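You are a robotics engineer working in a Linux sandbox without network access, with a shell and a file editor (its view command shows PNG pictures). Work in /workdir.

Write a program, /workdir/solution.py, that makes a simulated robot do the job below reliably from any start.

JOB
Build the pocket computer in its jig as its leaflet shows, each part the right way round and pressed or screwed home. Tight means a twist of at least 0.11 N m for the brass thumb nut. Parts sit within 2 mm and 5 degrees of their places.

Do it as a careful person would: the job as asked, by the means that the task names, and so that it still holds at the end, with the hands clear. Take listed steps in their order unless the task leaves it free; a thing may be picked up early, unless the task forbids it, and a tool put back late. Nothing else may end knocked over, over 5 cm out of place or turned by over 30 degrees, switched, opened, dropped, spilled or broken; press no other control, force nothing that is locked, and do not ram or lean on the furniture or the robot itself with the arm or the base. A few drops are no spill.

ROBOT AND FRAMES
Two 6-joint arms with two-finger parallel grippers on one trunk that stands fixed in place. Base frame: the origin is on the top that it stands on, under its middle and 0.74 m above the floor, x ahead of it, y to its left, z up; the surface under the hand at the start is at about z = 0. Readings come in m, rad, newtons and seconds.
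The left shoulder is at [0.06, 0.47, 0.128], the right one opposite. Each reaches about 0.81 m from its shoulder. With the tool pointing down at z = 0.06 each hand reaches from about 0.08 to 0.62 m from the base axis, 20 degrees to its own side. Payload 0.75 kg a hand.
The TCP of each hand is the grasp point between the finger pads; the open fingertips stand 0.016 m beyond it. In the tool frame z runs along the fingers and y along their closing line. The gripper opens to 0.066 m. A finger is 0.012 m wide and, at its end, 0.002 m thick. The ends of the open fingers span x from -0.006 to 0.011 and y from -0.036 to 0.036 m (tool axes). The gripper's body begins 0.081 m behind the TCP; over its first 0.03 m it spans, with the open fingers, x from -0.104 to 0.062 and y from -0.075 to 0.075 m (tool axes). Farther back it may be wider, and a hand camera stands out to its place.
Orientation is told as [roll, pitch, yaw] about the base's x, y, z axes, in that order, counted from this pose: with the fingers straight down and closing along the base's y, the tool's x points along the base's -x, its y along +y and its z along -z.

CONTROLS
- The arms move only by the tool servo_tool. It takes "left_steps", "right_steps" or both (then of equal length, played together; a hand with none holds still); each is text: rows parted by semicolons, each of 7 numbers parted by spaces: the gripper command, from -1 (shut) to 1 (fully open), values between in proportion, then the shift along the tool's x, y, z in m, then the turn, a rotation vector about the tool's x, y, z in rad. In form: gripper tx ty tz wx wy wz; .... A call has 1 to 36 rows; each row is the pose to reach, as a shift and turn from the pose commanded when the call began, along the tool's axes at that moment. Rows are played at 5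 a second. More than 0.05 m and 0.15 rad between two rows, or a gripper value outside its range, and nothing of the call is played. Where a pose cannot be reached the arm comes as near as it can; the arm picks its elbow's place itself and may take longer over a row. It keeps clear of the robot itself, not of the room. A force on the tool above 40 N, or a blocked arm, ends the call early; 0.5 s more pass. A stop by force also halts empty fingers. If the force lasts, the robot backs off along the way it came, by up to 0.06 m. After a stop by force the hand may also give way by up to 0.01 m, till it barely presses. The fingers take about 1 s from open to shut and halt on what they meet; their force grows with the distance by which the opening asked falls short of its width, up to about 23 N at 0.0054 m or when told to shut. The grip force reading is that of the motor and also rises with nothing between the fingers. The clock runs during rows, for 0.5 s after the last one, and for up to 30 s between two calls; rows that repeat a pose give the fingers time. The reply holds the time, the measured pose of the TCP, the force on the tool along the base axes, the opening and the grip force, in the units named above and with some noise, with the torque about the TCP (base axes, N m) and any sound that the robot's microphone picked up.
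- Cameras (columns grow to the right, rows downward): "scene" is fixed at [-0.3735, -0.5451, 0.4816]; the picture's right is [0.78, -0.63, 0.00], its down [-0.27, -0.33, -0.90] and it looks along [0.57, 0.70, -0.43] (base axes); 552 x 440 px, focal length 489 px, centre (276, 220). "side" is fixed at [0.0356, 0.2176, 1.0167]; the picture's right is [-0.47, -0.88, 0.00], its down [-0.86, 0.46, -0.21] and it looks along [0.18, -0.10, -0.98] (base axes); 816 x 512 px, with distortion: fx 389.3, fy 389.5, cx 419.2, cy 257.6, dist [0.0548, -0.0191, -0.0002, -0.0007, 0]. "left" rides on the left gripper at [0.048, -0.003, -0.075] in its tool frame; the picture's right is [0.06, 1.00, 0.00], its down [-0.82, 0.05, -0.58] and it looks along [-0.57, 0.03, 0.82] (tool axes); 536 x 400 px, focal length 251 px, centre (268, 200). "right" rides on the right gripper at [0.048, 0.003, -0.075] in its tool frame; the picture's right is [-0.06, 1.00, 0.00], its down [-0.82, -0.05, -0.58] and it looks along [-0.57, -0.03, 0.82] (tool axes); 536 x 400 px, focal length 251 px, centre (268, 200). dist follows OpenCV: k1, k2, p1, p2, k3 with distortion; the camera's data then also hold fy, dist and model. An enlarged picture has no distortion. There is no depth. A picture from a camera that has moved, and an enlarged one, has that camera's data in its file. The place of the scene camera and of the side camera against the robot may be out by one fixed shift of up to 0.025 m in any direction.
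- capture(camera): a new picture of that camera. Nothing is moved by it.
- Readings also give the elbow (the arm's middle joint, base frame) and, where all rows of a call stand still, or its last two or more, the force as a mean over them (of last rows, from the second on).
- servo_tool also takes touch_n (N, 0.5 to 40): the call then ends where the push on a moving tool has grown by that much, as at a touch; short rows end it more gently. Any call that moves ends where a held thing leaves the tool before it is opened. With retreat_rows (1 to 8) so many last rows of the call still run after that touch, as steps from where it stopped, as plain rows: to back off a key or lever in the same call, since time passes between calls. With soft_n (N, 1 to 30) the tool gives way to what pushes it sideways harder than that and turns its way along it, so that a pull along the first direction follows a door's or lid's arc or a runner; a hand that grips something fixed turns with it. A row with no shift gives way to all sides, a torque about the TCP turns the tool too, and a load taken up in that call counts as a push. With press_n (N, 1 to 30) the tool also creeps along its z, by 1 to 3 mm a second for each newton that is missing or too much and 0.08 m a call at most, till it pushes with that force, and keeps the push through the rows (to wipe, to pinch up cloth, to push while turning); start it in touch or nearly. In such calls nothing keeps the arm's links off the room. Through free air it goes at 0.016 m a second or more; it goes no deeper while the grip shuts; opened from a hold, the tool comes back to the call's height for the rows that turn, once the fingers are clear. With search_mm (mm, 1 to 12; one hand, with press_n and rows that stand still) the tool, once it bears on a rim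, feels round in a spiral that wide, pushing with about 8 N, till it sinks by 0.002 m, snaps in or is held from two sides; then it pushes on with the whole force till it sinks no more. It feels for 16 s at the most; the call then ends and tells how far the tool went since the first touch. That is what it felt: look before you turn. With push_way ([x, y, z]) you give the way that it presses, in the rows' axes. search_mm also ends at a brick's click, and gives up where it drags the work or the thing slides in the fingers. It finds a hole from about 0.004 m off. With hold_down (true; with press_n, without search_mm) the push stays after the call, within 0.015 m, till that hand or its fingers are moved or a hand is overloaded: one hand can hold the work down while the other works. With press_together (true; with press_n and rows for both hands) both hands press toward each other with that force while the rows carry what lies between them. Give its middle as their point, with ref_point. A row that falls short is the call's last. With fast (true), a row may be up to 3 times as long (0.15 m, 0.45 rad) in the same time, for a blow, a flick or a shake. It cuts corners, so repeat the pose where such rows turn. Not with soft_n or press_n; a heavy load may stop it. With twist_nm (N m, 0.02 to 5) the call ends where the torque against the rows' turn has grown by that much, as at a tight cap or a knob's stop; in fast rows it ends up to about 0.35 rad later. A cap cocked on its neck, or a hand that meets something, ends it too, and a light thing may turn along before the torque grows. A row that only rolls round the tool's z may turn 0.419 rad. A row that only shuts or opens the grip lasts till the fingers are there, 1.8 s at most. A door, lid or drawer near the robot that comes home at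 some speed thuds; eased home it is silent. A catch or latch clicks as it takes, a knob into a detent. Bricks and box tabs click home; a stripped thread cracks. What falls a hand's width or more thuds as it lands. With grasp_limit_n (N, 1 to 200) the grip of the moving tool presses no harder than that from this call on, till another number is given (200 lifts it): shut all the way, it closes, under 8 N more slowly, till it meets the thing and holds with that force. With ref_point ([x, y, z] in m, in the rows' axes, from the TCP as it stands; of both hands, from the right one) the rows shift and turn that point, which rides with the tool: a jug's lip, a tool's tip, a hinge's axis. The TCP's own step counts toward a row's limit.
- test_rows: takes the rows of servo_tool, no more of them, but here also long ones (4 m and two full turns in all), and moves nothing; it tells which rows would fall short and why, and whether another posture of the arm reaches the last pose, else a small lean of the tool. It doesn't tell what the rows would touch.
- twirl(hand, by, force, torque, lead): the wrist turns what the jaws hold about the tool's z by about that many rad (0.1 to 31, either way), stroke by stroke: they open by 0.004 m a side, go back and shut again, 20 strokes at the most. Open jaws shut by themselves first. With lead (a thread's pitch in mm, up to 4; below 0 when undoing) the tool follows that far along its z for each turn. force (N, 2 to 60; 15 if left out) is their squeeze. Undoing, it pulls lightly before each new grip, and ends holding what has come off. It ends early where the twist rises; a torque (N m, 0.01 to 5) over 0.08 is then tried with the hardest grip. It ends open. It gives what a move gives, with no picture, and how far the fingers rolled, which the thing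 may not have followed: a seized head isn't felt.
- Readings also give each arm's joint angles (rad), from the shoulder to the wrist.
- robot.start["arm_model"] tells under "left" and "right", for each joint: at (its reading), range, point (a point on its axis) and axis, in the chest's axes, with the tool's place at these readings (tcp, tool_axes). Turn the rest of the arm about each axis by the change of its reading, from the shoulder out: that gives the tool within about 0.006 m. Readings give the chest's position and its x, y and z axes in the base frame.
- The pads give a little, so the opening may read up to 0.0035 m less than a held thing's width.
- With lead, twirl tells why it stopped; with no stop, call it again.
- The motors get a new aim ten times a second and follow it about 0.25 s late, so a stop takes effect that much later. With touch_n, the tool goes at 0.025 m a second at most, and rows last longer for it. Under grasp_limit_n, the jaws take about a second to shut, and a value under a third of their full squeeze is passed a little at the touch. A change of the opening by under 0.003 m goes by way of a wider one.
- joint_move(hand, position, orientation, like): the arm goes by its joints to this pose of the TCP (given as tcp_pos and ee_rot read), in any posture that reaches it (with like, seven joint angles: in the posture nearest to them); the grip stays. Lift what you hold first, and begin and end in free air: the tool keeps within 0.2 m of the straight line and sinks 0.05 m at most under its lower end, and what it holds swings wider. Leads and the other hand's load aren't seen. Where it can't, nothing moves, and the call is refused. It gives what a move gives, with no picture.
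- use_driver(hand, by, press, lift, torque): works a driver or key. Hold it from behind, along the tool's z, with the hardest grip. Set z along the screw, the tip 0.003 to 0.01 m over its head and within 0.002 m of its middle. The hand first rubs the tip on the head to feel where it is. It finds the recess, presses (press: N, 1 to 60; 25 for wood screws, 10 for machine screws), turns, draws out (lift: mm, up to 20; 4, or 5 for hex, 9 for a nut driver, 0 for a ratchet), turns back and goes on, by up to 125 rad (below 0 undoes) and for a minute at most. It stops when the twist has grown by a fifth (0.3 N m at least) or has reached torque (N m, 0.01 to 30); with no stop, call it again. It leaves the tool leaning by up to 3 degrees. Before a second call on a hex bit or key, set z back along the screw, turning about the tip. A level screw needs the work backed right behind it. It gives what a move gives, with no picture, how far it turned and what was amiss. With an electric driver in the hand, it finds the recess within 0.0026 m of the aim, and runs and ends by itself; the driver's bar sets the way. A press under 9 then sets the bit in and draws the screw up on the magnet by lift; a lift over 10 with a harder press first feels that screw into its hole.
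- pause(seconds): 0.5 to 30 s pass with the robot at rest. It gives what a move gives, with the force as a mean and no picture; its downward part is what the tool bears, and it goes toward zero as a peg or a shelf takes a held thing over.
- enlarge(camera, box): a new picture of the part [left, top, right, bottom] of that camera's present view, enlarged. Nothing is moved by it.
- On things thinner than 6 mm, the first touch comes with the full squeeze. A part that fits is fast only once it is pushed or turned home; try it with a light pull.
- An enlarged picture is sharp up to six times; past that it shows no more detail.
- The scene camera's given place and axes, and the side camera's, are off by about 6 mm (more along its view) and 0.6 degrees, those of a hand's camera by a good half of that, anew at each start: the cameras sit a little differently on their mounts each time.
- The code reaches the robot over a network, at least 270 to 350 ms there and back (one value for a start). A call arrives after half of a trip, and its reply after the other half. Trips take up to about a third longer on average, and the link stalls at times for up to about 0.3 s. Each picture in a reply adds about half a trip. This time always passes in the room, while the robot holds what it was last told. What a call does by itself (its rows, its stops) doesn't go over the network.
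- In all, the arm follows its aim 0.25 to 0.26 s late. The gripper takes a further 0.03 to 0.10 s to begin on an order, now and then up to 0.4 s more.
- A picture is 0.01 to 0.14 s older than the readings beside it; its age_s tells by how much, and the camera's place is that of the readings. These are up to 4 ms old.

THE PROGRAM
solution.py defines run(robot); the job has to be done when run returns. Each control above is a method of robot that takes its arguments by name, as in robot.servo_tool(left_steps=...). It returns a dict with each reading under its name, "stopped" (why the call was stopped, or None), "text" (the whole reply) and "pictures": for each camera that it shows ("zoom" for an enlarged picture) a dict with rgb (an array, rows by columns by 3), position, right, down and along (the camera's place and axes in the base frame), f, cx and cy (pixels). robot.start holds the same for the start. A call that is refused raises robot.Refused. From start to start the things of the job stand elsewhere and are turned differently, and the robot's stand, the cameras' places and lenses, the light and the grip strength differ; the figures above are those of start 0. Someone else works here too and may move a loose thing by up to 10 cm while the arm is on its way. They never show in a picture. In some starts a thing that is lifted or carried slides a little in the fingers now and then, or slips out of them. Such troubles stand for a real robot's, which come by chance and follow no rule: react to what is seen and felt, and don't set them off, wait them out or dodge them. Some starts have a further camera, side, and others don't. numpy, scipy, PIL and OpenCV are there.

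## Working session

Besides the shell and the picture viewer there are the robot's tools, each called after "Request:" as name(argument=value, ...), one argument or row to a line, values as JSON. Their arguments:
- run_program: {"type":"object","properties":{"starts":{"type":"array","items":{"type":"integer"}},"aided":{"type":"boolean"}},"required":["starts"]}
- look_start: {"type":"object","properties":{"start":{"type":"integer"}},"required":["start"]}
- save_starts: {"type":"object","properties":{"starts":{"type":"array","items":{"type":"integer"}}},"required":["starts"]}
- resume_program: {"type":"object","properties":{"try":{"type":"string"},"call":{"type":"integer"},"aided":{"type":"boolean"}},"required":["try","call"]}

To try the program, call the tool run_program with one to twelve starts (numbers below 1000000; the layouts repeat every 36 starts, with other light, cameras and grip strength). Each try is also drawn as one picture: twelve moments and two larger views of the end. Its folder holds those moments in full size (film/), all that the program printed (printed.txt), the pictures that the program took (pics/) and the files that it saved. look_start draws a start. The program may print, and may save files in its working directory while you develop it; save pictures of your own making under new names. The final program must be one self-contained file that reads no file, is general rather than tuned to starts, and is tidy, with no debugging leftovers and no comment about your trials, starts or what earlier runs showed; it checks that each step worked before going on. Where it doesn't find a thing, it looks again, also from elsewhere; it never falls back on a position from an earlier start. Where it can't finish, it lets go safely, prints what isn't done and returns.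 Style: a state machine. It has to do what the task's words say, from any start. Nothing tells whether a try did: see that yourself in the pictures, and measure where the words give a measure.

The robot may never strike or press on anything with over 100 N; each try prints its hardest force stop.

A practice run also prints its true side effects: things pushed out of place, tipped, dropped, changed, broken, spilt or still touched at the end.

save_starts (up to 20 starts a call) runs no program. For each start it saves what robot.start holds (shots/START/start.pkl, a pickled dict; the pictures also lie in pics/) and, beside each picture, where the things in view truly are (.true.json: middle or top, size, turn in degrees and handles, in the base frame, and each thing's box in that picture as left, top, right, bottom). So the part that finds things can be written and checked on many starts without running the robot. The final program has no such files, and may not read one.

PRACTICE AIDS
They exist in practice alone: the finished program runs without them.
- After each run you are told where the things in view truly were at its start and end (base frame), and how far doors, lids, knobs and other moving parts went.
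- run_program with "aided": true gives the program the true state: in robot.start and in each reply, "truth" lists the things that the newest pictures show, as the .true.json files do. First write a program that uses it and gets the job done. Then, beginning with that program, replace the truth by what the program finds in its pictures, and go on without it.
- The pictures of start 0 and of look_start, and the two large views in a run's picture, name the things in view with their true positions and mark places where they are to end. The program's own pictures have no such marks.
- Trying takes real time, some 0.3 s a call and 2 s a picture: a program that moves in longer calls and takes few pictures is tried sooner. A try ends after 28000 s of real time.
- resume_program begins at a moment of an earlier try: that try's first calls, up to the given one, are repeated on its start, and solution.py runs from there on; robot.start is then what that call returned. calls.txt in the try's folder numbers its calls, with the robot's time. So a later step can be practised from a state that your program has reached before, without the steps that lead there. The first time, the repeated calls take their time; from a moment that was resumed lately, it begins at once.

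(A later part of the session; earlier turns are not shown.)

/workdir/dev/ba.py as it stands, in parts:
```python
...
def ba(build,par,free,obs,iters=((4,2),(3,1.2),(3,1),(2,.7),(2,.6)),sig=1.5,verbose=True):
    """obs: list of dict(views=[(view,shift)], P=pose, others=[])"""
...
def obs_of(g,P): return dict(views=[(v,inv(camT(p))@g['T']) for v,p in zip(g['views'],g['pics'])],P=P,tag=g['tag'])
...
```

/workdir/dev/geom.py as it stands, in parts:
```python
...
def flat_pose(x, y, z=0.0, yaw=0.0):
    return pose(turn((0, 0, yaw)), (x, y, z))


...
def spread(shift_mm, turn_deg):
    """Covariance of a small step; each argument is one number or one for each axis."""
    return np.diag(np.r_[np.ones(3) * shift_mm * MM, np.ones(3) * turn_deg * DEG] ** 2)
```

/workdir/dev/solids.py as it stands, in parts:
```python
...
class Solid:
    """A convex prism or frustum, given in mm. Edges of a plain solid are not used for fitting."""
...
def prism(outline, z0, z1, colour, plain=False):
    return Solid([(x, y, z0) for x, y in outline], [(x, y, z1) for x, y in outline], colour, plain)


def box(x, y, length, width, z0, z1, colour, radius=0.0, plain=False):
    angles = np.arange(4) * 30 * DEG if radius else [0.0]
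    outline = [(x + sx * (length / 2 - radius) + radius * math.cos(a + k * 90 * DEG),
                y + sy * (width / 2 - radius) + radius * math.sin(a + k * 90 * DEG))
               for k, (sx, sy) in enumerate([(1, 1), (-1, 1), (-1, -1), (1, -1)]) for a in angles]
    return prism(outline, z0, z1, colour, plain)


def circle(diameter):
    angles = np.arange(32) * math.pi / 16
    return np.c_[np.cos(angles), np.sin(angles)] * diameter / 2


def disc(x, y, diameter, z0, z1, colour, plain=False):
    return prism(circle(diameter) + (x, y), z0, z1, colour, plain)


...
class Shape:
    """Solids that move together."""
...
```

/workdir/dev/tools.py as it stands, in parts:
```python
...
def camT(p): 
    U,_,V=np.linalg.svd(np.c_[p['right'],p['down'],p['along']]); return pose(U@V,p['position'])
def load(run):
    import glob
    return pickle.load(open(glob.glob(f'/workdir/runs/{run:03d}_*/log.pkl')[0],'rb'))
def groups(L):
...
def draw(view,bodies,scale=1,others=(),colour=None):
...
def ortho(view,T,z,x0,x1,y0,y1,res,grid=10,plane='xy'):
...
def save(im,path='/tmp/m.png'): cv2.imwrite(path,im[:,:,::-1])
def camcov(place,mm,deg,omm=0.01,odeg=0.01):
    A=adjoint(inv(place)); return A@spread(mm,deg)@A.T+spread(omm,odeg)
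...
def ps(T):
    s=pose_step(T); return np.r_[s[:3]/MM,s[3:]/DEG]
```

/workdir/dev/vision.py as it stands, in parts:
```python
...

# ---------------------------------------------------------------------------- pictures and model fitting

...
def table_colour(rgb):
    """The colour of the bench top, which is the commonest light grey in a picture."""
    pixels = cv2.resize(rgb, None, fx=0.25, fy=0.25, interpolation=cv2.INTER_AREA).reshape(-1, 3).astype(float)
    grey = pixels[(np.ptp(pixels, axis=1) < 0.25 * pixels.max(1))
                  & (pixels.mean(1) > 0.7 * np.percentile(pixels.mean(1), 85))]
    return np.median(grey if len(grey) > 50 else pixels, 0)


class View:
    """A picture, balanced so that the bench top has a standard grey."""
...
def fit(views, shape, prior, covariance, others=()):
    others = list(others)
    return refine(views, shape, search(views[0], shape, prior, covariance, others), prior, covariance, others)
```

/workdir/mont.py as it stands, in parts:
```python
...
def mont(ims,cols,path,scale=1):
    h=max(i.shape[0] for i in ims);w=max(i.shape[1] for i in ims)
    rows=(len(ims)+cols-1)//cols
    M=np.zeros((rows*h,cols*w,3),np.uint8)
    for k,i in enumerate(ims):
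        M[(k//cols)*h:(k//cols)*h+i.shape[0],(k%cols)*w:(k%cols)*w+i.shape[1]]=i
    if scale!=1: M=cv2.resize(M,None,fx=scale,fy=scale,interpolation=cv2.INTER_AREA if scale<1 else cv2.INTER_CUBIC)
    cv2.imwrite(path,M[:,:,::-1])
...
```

View /tmp/m.png

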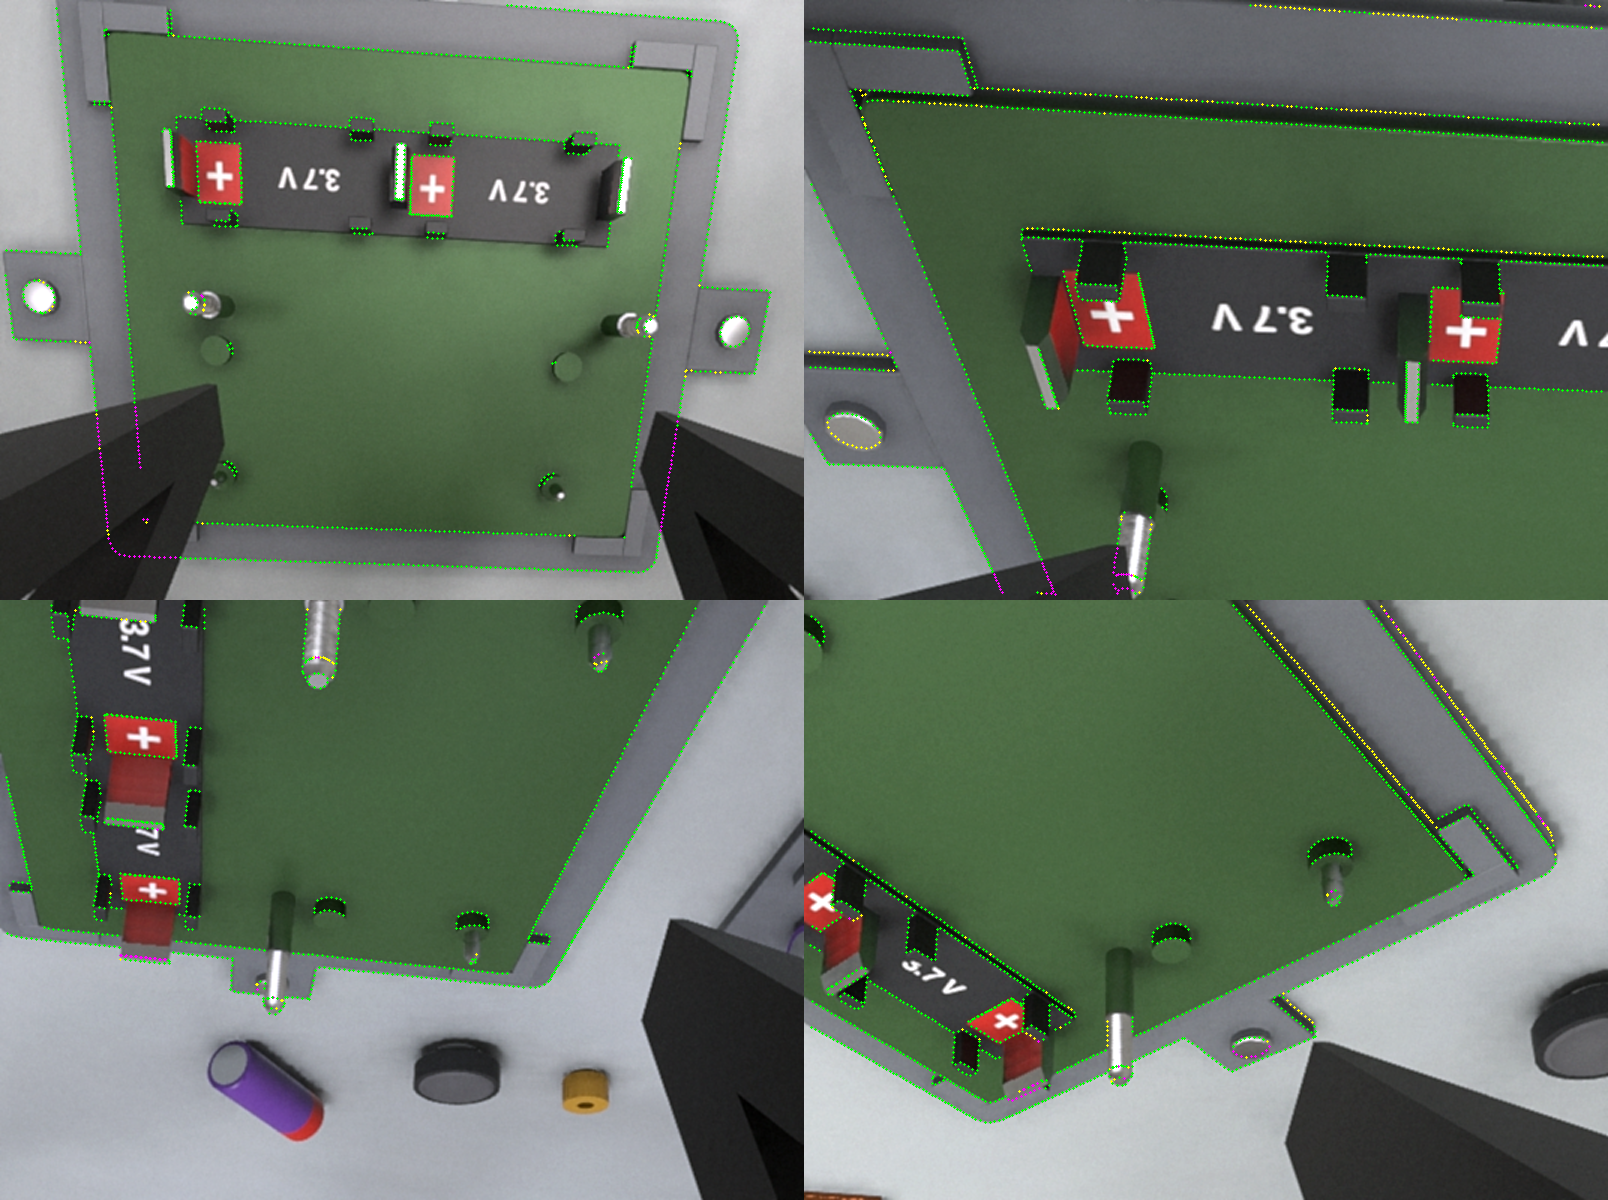

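```bash
cd /workdir/dev; cat > m4.py <<'E'
from ba import *
G={g['tag']:g for g in groups(load(6))}
TR=dict(frame=(.132,.224,63),screen=(.378,.204,-94),key=(.48,-.24,-106),board=(.037,-.196,-154),cpu=(.092,-.041,112),sink=(.085,-.103,42),speaker=(.308,-.143,0),nut=(.353,-.151,0),cell=(.249,-.171,-55))
def Wof(n): x,y,a=TR[n]; return flat_pose(x,y,0,a*DEG)
if __name__=='__main__':
    M=dict(frame=Shape([box(0,61,150,6,0,23,'black'),box(0,-61,150,6,0,23,'black'),box(72,0,6,116,0,23,'black'),box(-72,0,6,116,0,23,'black'),box(0,0,138,16,15,23,'black')]),
     screen=Shape([box(0,0,150,56,4,12,'green',2.5),box(0,0,122,42,12,12.1,'glass')]),key=Shape([box(0,0,150,56,4,10,'green',2.5)]),board=Shape([box(0,0,112,50,0,2,'blue',2)]))
    ims=[]
    for tag,z,ext,res in (('frame_-27_0',23,(-80,80,-70,70),5),('screen_-4_0',12,(-80,80,-35,35),5),('key_-16_0',13,(-80,80,-35,35),5),('board_116_0',2,(-60,60,-30,30),6.6)):
        g=G[tag];n=tag.split('_')[0];P=inv(g['T'])@Wof(n)
        F=fit(g['views'],M[n],P,camcov(P,5,4)); print(tag,F.support,F.count)
        ims.append(ortho(g['views'][1],F.place,z,*ext,res))
    a=np.zeros((1100,1600,3),np.uint8); a[:700,:800]=ims[0]; a[:350,800:]=ims[1]; a[350:700,800:]=ims[2]; a[700:700+ims[3].shape[0],:ims[3].shape[1]]=ims[3]
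    z=cv2.imread('/workdir/runs/003_start7/pics/015_zoom.png')[:,:,::-1]; a[700:,800:]=cv2.resize(z[80:430,50:750],(800,400),interpolation=cv2.INTER_CUBIC)
    save(a)
E
sed -i 's/return refine(views, shape, search(views\[0\], shape, prior, covariance, others), prior, covariance, others)/return refine(views, shape, search(views[0], shape, prior, covariance, others), prior, covariance, others)/' vision.py; python3 m4.py
```

```text
frame_-27_0 0.5923845193508115 1602
screen_-4_0 0.41299019607843135 816
key_-16_0 0.8374164810690423 449
board_116_0 0.5067024128686327 373
```

View /tmp/m.png

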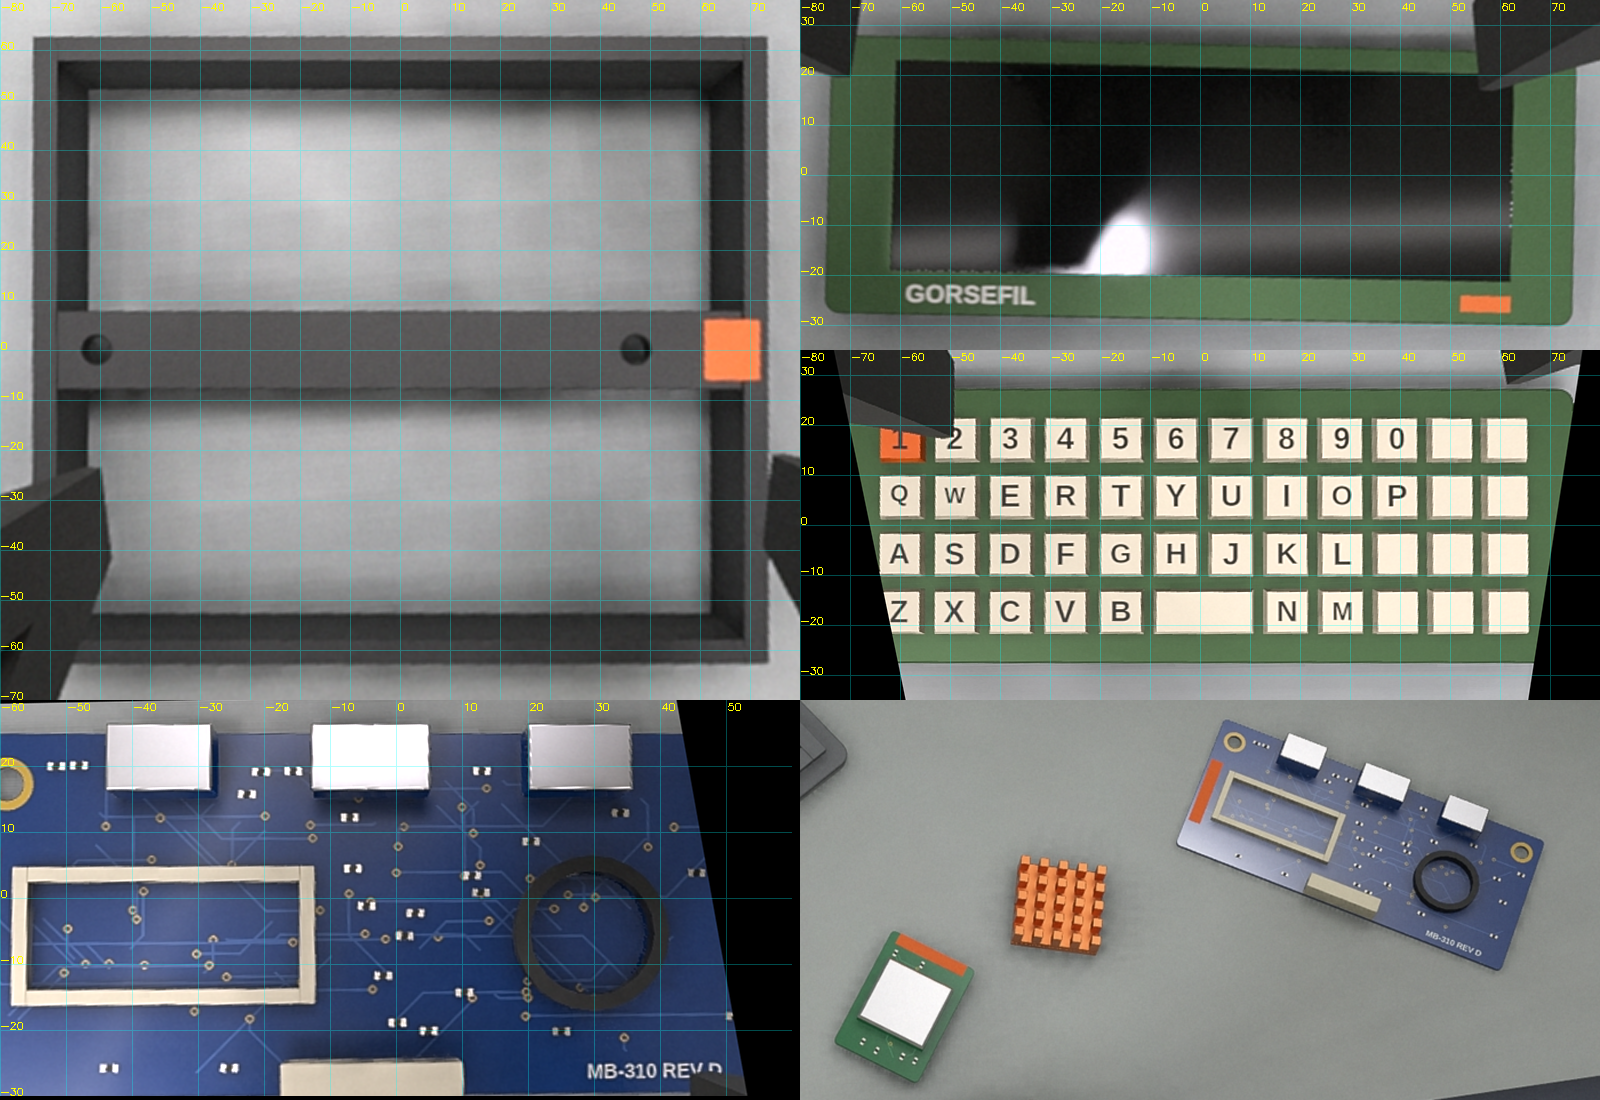

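```bash
cd /workdir/dev; cat > m5.py <<'E'
from m4 import *
import json
p=json.load(open('/workdir/runs/003_start7/pics/015_zoom.json')); p['rgb']=cv2.imread('/workdir/runs/003_start7/pics/015_zoom.png')[:,:,::-1]
v=View(p,table_colour(p['rgb'])); T=camT(p)
P=inv(T)@Wof('board'); S=Shape([box(0,0,112,50,0,2,'blue',2)])
F=fit([v],S,P,spread([6,6,.3],[.1,.1,1])); print(F.support,ps(inv(P)@F.place), inv(F.place)[:3,3])
D=F.place@inv(P)
a=ortho(v,F.place,2,-60,60,-30,30,8,5)
b=ortho(v,D@inv(T)@Wof('cpu'),5,-25,25,-20,20,10,5); c=ortho(v,D@inv(T)@Wof('sink'),10,-20,20,-20,20,10,5)
L=load(6)
def cr(i,x0,y0,x1,y1,s): return (255*(cv2.resize(L[i][2]['pictures']['zoom']['rgb'][y0:y1,x0:x1],None,fx=s,fy=s,interpolation=cv2.INTER_CUBIC)/255.)**.7).astype(np.uint8)
o=np.zeros((1280,1600,3),np.uint8)
def put(i,x,y): o[y:y+i.shape[0],x:x+i.shape[1]]=i
put(a,0,0);put(b,0,480);put(c,500,480);put(cr(100,90,100,390,360,2),980,0);put(cr(85,0,130,536,330,1.8),0,900);put(cr(76,0,200,200,380,2),980,530);put(cr(45,0,60,300,260,2),980,890)
save(o)
E
python3 m5.py
```

```text
0.5384615384615384 [ -6.22 -14.31  -0.02   0.01  -0.     0.59] [-0.1  -0.51  1.05]Traceback (most recent call last):
  File "/workdir/dev/m5.py", line 14, in <module>
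    put(a,0,0);put(b,0,480);put(c,500,480);put(cr(100,90,100,390,360,2),980,0);put(cr(85,0,130,536,330,1.8),0,900);put(cr(76,0,200,200,380,2),980,530);put(cr(45,0,60,300,260,2),980,890)
                                                                                                                                                       ~~~^^^^^^^^^^^^^^^^^^^^^^^^^^^^^^^
  File "/workdir/dev/m5.py", line 13, in put
    def put(i,x,y): o[y:y+i.shape[0],x:x+i.shape[1]]=i
                    ~^^^^^^^^^^^^^^^^^^^^^^^^^^^^^^^
ValueError: could not broadcast input array from shape (400,600,3) into shape (390,600,3)
```

View /tmp/m.png

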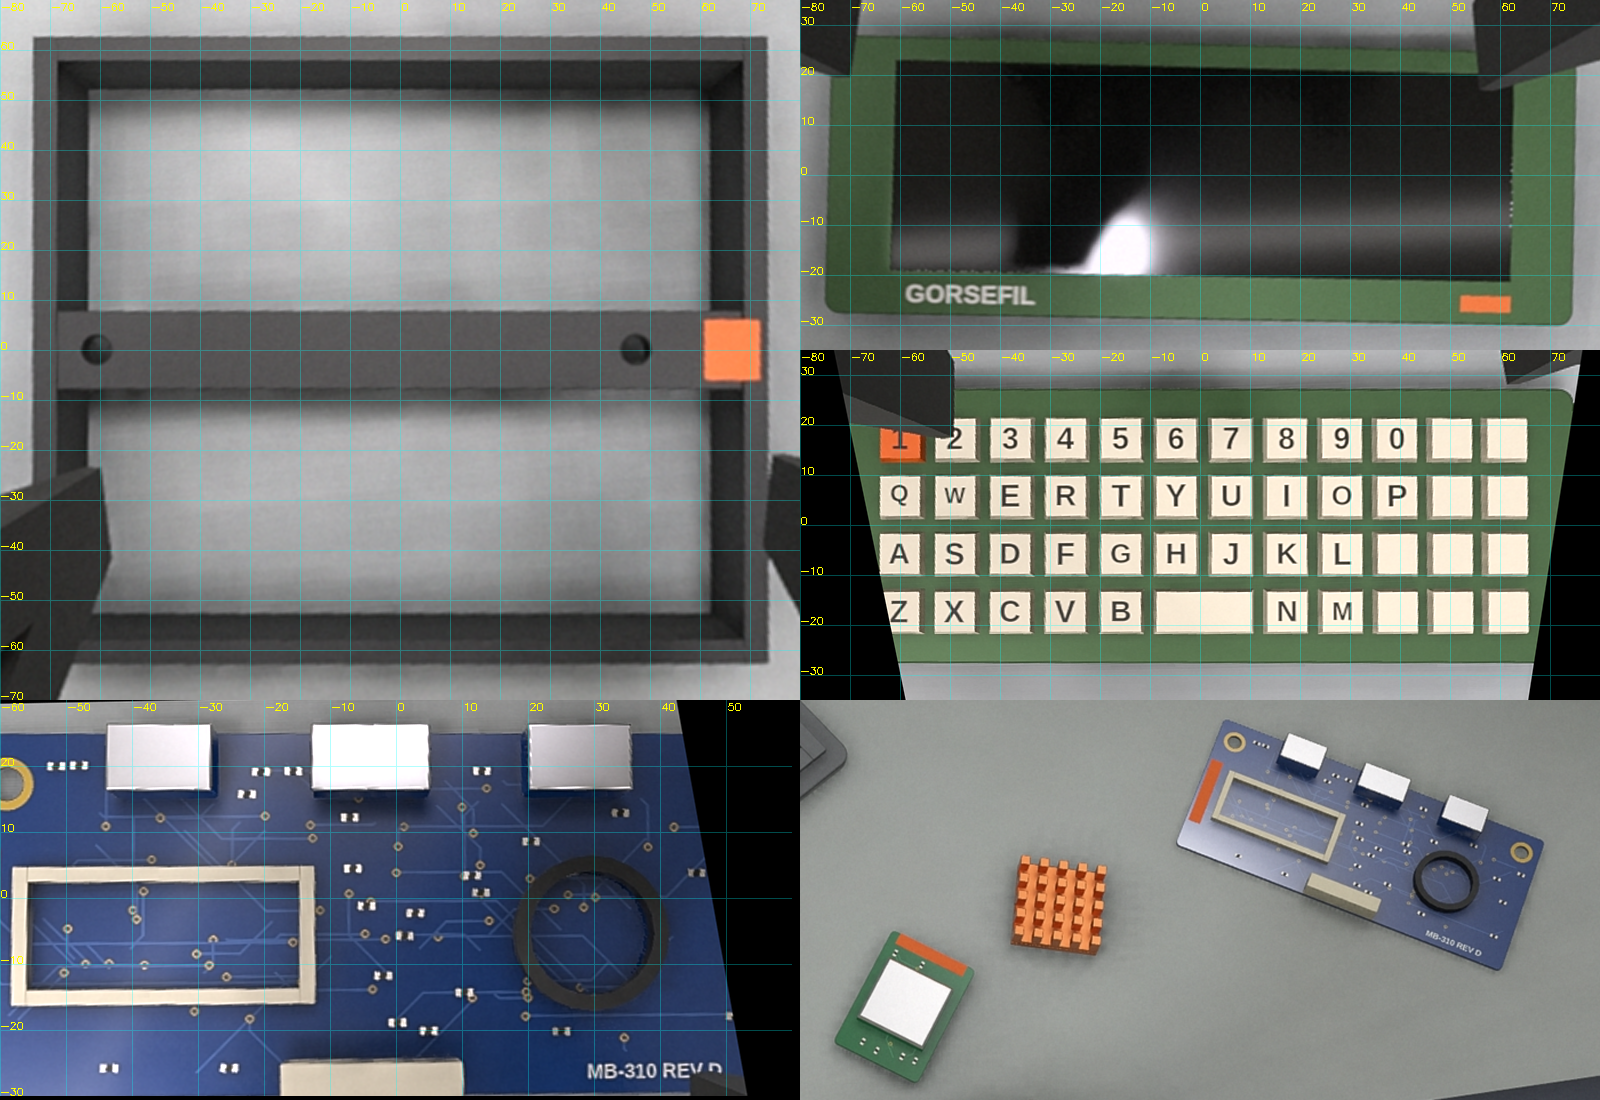

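```bash
cd /workdir/dev; sed -i 's/np.zeros((1280,1600,3)/np.zeros((1290,1600,3)/' m5.py; python3 m5.py
```

```text
0.5384615384615384 [ -6.22 -14.31  -0.02   0.01  -0.     0.59] [-0.1  -0.51  1.05]
```

View /tmp/m.png

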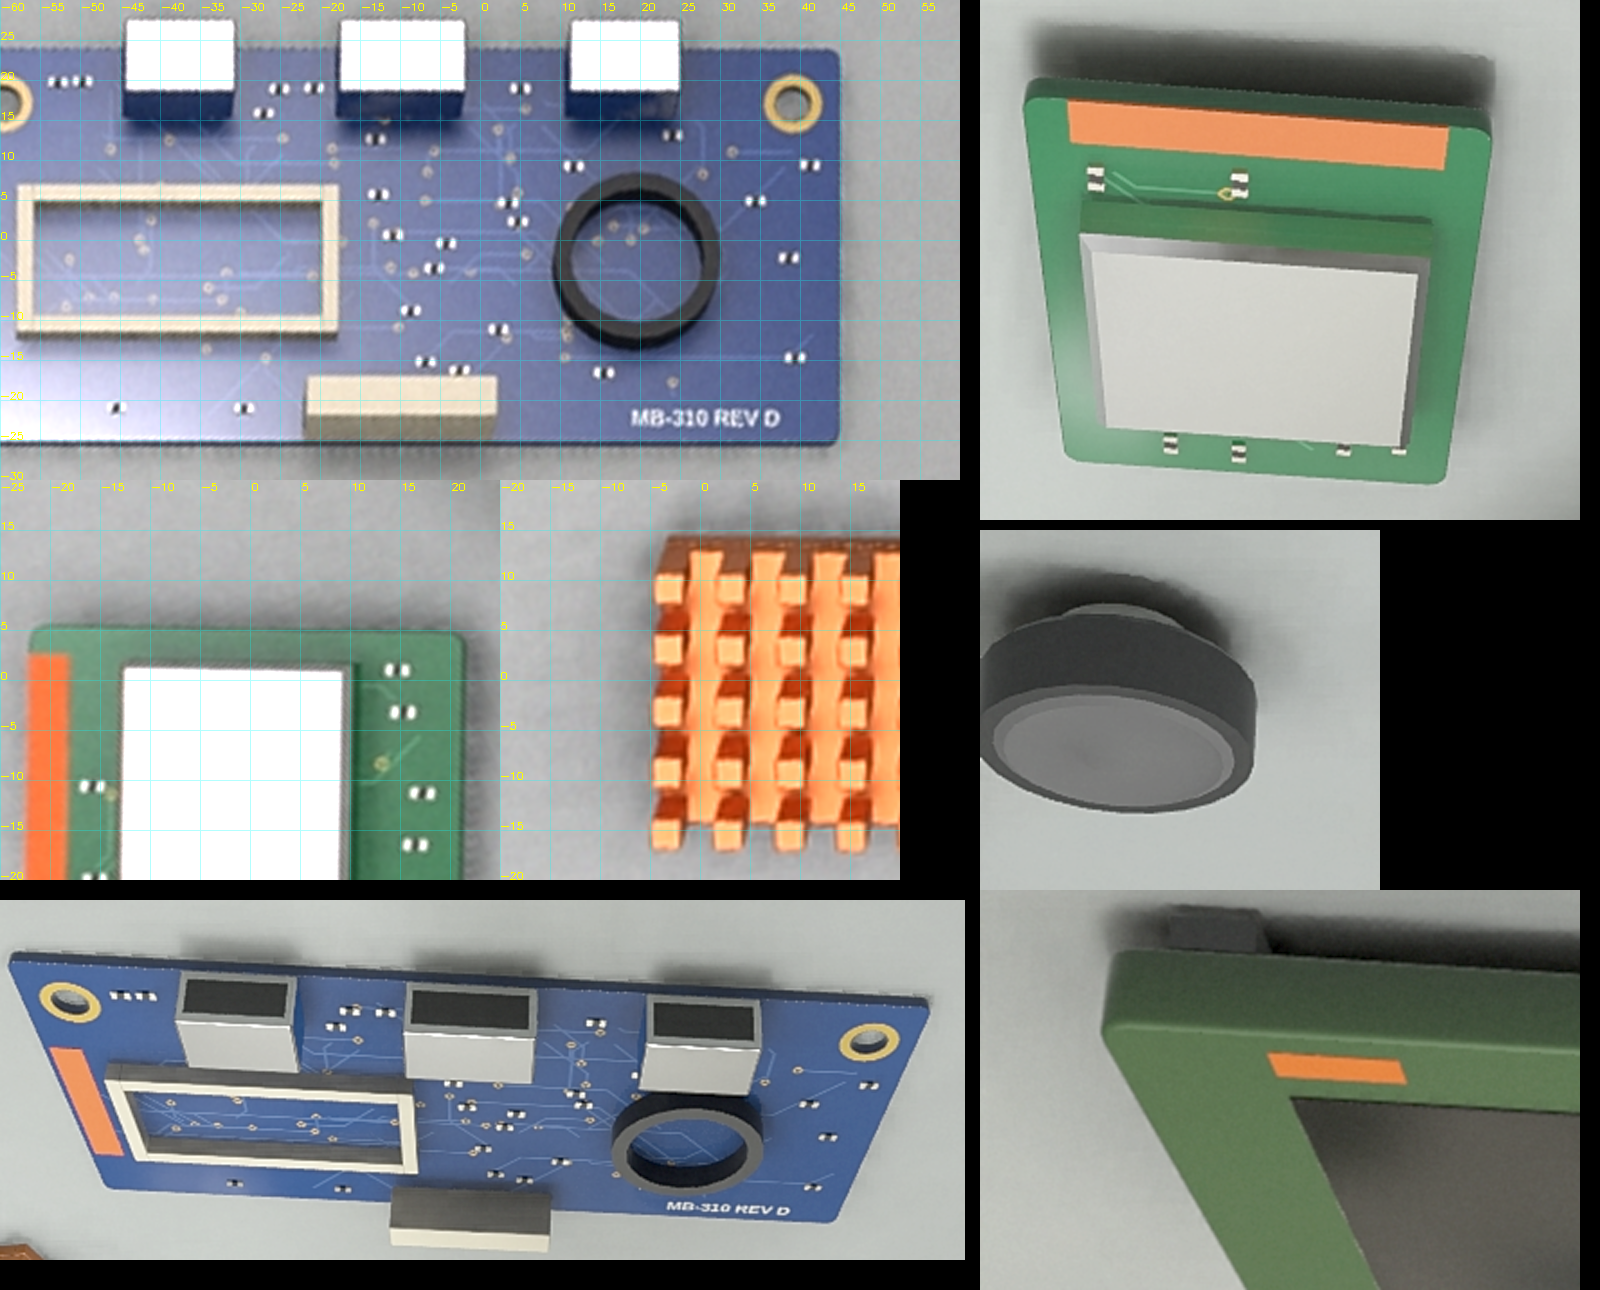

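```bash
cd /workdir/dev; cat > pm.py <<'E'
from ba import *
import inspect
def frame(L=150,W=128,H=23,t=5,bw=16,zb=15,h1=-62,h2=48,hd=6,ox=67.5,ol=12,ow=12,Hb=23):
    S=[box(0,a*(W-t)/2,L,t,0,H,'black') for a in(-1,1)]+[box(a*(L-t)/2,0,t,W-2*t,0,H,'black') for a in(-1,1)]
    S+=[box(0,0,L-2*t,bw,zb,Hb,'black'),box(ox,0,ol,ow,Hb,Hb+.1,'orange')]+[disc(x,0,hd,Hb,Hb+.05,'glass') for x in(h1,h2)]
    return Shape(S)
def screen(L=150,W=56,z0=4,H=12,gl=124,gw=42,gy=1.5,gx=0,ox=57,oy=-23.5,ol=10,ow=3.4,fx=65,fy=24,fl=8,fw=4):
    return Shape([box(0,0,L,W,z0,H,'green',2.5),box(gx,gy,gl,gw,H,H+.1,'glass'),box(ox,oy,ol,ow,H,H+.1,'orange')])
def key(L=150,W=56,z0=4,zt=10,H=13,px=11,py=11.5,kb=9,kt=7.6,x0=0,y0=0):
    S=[box(0,0,L,W,z0,zt,'green',2.5)]
    for r in range(4):
        for c in range(12):
            if r==0 and c==6: continue
            x=x0+(c-5.5)*px; y=y0+(r-1.5)*py; e=0
            if r==0 and c==5: x+=px/2; e=px
            S.append(Solid(*[[(x+a*(k+e)/2,y+b*k/2,z) for a,b in((1,1),(-1,1),(-1,-1),(1,-1))] for k,z in((kb,zt),(kt,H))],'orange' if (r,c)==(3,0) else 'cream'))
    return Shape(S)
def board(L=112,W=50,t=2,H=9,p1=-27,p2=1,p3=29,pl=14,pl2=16,py=20.5,pw=9,sx=-27,sy=-3,sl=40.4,sw=18,st=2,zs=5,rx=30,ry=-3,ro=20.5,ri=16.5,zr=6,cx=1,cl=24,cy=-22.5,cw=5,zc=9,ox=-52,oy=-3,ol=4,ow=24,hx=50,hy=18,hd=7.5):
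    S=[box(0,0,L,W,0,t,'blue',2),box(cx,cy,cl,cw,t,zc,'cream'),box(ox,oy,ol,ow,t,t+.1,'orange')]
    S+=[box(x,py,l,pw,H-.2,H,'metal') for x,l in((p1,pl),(p2,pl2),(p3,pl))]+[box(x,py,l,pw,t,H-.2,'glass',plain=True) for x,l in((p1,pl),(p2,pl2),(p3,pl))]
    S+=[box(sx,sy+a*(sw-st)/2,sl,st,t,zs,'cream') for a in(-1,1)]+[box(sx+a*(sl-st)/2,sy,st,sw-2*st,t,zs,'cream') for a in(-1,1)]
    o,i=circle(ro)[::2]+(rx,ry),circle(ri)[::2]+(rx,ry)
    S+=[prism([o[k-1],o[k],i[k],i[k-1]],t,zr,'black') for k in range(16)]
    S+=[disc(a*hx,hy,hd,t,t+.05,'brass') for a in(-1,1)]
    return Shape(S)
def cpu(L=44,W=30,z0=3,zt=5,H=8,lx=0,ll=22,lw=22,ox=-20,ol=4,ow=24):
    return Shape([box(0,0,L,W,z0,zt,'pcb',1.5),box(lx,0,ll+2,lw+2,zt,H-1,'pcb',plain=True),box(lx,0,ll,lw,H-.1,H,'metal'),box(ox,0,ol,ow,zt,zt+.1,'orange')])
def sink(L=28,zb=4,H=10,p=6.25,k=3):
    return Shape([box(0,0,L,L,0,zb,'copper')]+[box(a*p,b*p,k,k,zb,H,'copper') for a in range(-2,3) for b in range(-2,3)])
def speaker(D=28,z0=4,H=12,d=16,g=23,zg=12.4):
    return Shape([disc(0,0,D,z0,H,'black'),disc(0,0,d,0,z0,'black'),disc(0,0,g,H,zg,'grille')])
def nut(D=15,H=11,d=5.6):
    return Shape([disc(0,0,D,0,H,'brass'),disc(0,0,d,H,H+.05,'glass')])
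def cell(L=50,D=18,xr=16,b=7,e=25):
    return Shape([rod(-L/2,xr,9,D,'purple'),rod(xr,e,9,D,'red')])
def defaults(f): return {k:v.default for k,v in inspect.signature(f).parameters.items()}
E
cat > m6.py <<'E'
from m4 import *
import pm
fixed=dict(frame='L W H',screen='L W H fx fy fl fw',key='L W H',board='L W t',cpu='L W H',sink='L H',speaker='D H',nut='D H',cell='D b')
ims=[]
for n in sys.argv[1:]:
    build=getattr(pm,n); par=pm.defaults(build); S=build(); obs=[]
    for tag,g in G.items():
        if tag.split('_')[0]!=n or tag in('sink_42_0','cpu_112_0'): continue
        P=inv(g['T'])@Wof(n)
        if g['hand']=='right' and len(sys.argv)>1 and 'D' in globals(): P=D@P
        F=fit(g['views'],S,P,camcov(P,5,3)); 
        print(tag,round(F.support,2),F.count,ps(inv(g['T'])@Wof(n)@inv(F.place)))
        if tag=='key_-16_55': D=F.place@inv(P)
        if F.support>.45: obs.append(obs_of(g,F.place))
    if not obs: continue
    par=ba(build,par,[k for k in par if k not in fixed[n].split()],obs); S=build(**par)
    for o in obs[:2]:
        v,sh=o['views'][1]; ims.append(draw(v,[(S,sh@o['P'])]))
mont(ims,4,'/tmp/m.png',.8)
E
python3 m6.py frame screen key board cpu sink speaker nut cell
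```

```text
frame_-27_0 0.88 1693 [ 0.59  2.73 -7.62  1.9  -0.23 -1.22]
frame_-27_45 0.88 1676 [ 1.59  2.93 -3.48  1.24  2.31  0.18]
frame_-117_50 0.97 1327 [-2.49  3.03 -3.85 -2.05  0.48 -0.77]
support 0.93 rms 0.175
t=4.81(0.02), bw=15.94(0.06), zb=17.51(0.09), h1=-61.96(0.16), h2=47.90(0.12), hd=5.85(0.13), ox=67.84(0.68), ol=11.83(1.34), ow=12.44(0.15), Hb=22.83(0.06)
screen_-4_0 0.84 861 [ 0.45  2.73 -8.46  1.46 -0.59 -0.82]
screen_-4_60 0.64 1969 [ 2.2   2.08 -1.71  0.51  2.23  0.09]
screen_-94_60 0.83 602 [ 3.47  5.78 -9.21 -0.69  2.26  0.66]
support 0.89 rms 0.235
z0=2.02(0.04), gl=124.58(0.09), gw=42.14(0.06), gy=2.10(0.03), gx=0.02(0.05), ox=57.39(0.11), oy=-23.59(0.07), ol=10.39(0.20), ow=3.44(0.12)
key_-16_0 0.81 1876 [ 5.44 -2.87 12.06 -2.49 -0.4  -4.56]
key_-16_55 0.62 1731 [-2.94 -7.58 -1.37 -5.54  6.29 -3.67]
key_74_55 0.77 1611 [11.29 -6.15 -0.92  3.59  6.08 -3.59]
support 0.84 rms 0.144
z0=4.81(0.08), zt=11.03(0.03), px=11.12(0.01), py=11.63(0.01), kb=9.16(0.03), kt=8.03(0.02), x0=0.60(0.06), y0=0.06(0.02)
board_116_0 0.71 1274 [-1.88  9.07 12.53 -0.07 -1.48 -6.48]
board_116_55 0.69 1349 [ 0.04 -5.86  8.84  3.08  2.49 -5.63]
board_26_55 0.84 797 [ 8.93  2.97  7.52 -4.28  4.49 -2.54]
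support 0.95 rms 0.173
H=9.10(0.06), p1=-28.15(0.07), p2=-0.07(0.08), p3=28.02(0.07), pl=13.65(0.07), pl2=15.56(0.11), py=20.70(0.04), pw=9.03(0.05), sx=-28.08(0.05), sy=-2.97(0.04), sl=40.73(0.09), sw=18.72(0.05), st=2.07(0.04), zs=4.66(0.04), rx=30.04(0.06), ry=-2.94(0.05), ro=21.26(0.07), ri=16.96(0.08), zr=5.47(0.06), cx=-0.05(0.09), cl=24.00(0.13), cy=-22.50(0.05), cw=4.94(0.06), zc=9.27(0.07), ox=-53.08(0.05), oy=-2.97(0.10), ol=4.17(0.07), ow=24.24(0.18), hx=50.05(0.06), hy=18.15(0.06), hd=7.42(0.08)
cpu_112_55 0.8 450 [-0.85 -3.48 10.76  2.24  4.02 -6.58]
cpu_22_55 0.7 312 [ 8.05  1.53  3.05 -2.55  7.08 -2.18]
support 0.84 rms 0.121
z0=3.62(0.11), zt=4.95(0.08), lx=0.26(0.19), ll=22.86(0.34), lw=21.94(0.09), ox=-19.82(0.20), ol=4.19(0.36), ow=24.19(0.16)
sink_42_55 0.85 756 [ 4.    0.68  7.73 -4.42  4.55 -4.92]
support 0.98 rms 0.147
zb=3.90(0.08), p=6.24(0.05), k=2.95(0.04)
speaker_20_0 0.53 422 [-7.93 -9.47 10.73 -6.1   4.28 -4.4 ]
speaker_20_55 0.62 280 [-0.06  0.18 -1.89 -3.23  9.38 -3.56]
support 0.83 rms 0.171
z0=4.97(0.11), d=14.88(0.46), g=23.00(1.50), zg=12.40(1.50)
nut_29_0 0.88 178 [ -7.54 -10.58   5.38  -1.52   1.48  -4.86]
nut_29_55 0.88 214 [ 0.77 -2.08  4.37 -3.17  8.82 -6.05]
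support 0.9 rms 0.188
d=5.55(0.06)
cell_35_0 0.96 251 [-1.92 -8.55  5.49 -6.6   0.7  -5.01]
cell_35_55 0.99 191 [ 2.5  -7.81 -0.37 -6.09  7.63 -4.01]
cell_125_55 0.93 332 [ 3.25 -4.55  8.88  2.03  7.32  0.08]
support 0.98 rms 0.156
L=49.06(1.17), xr=15.20(0.59), e=23.91(0.59)
```

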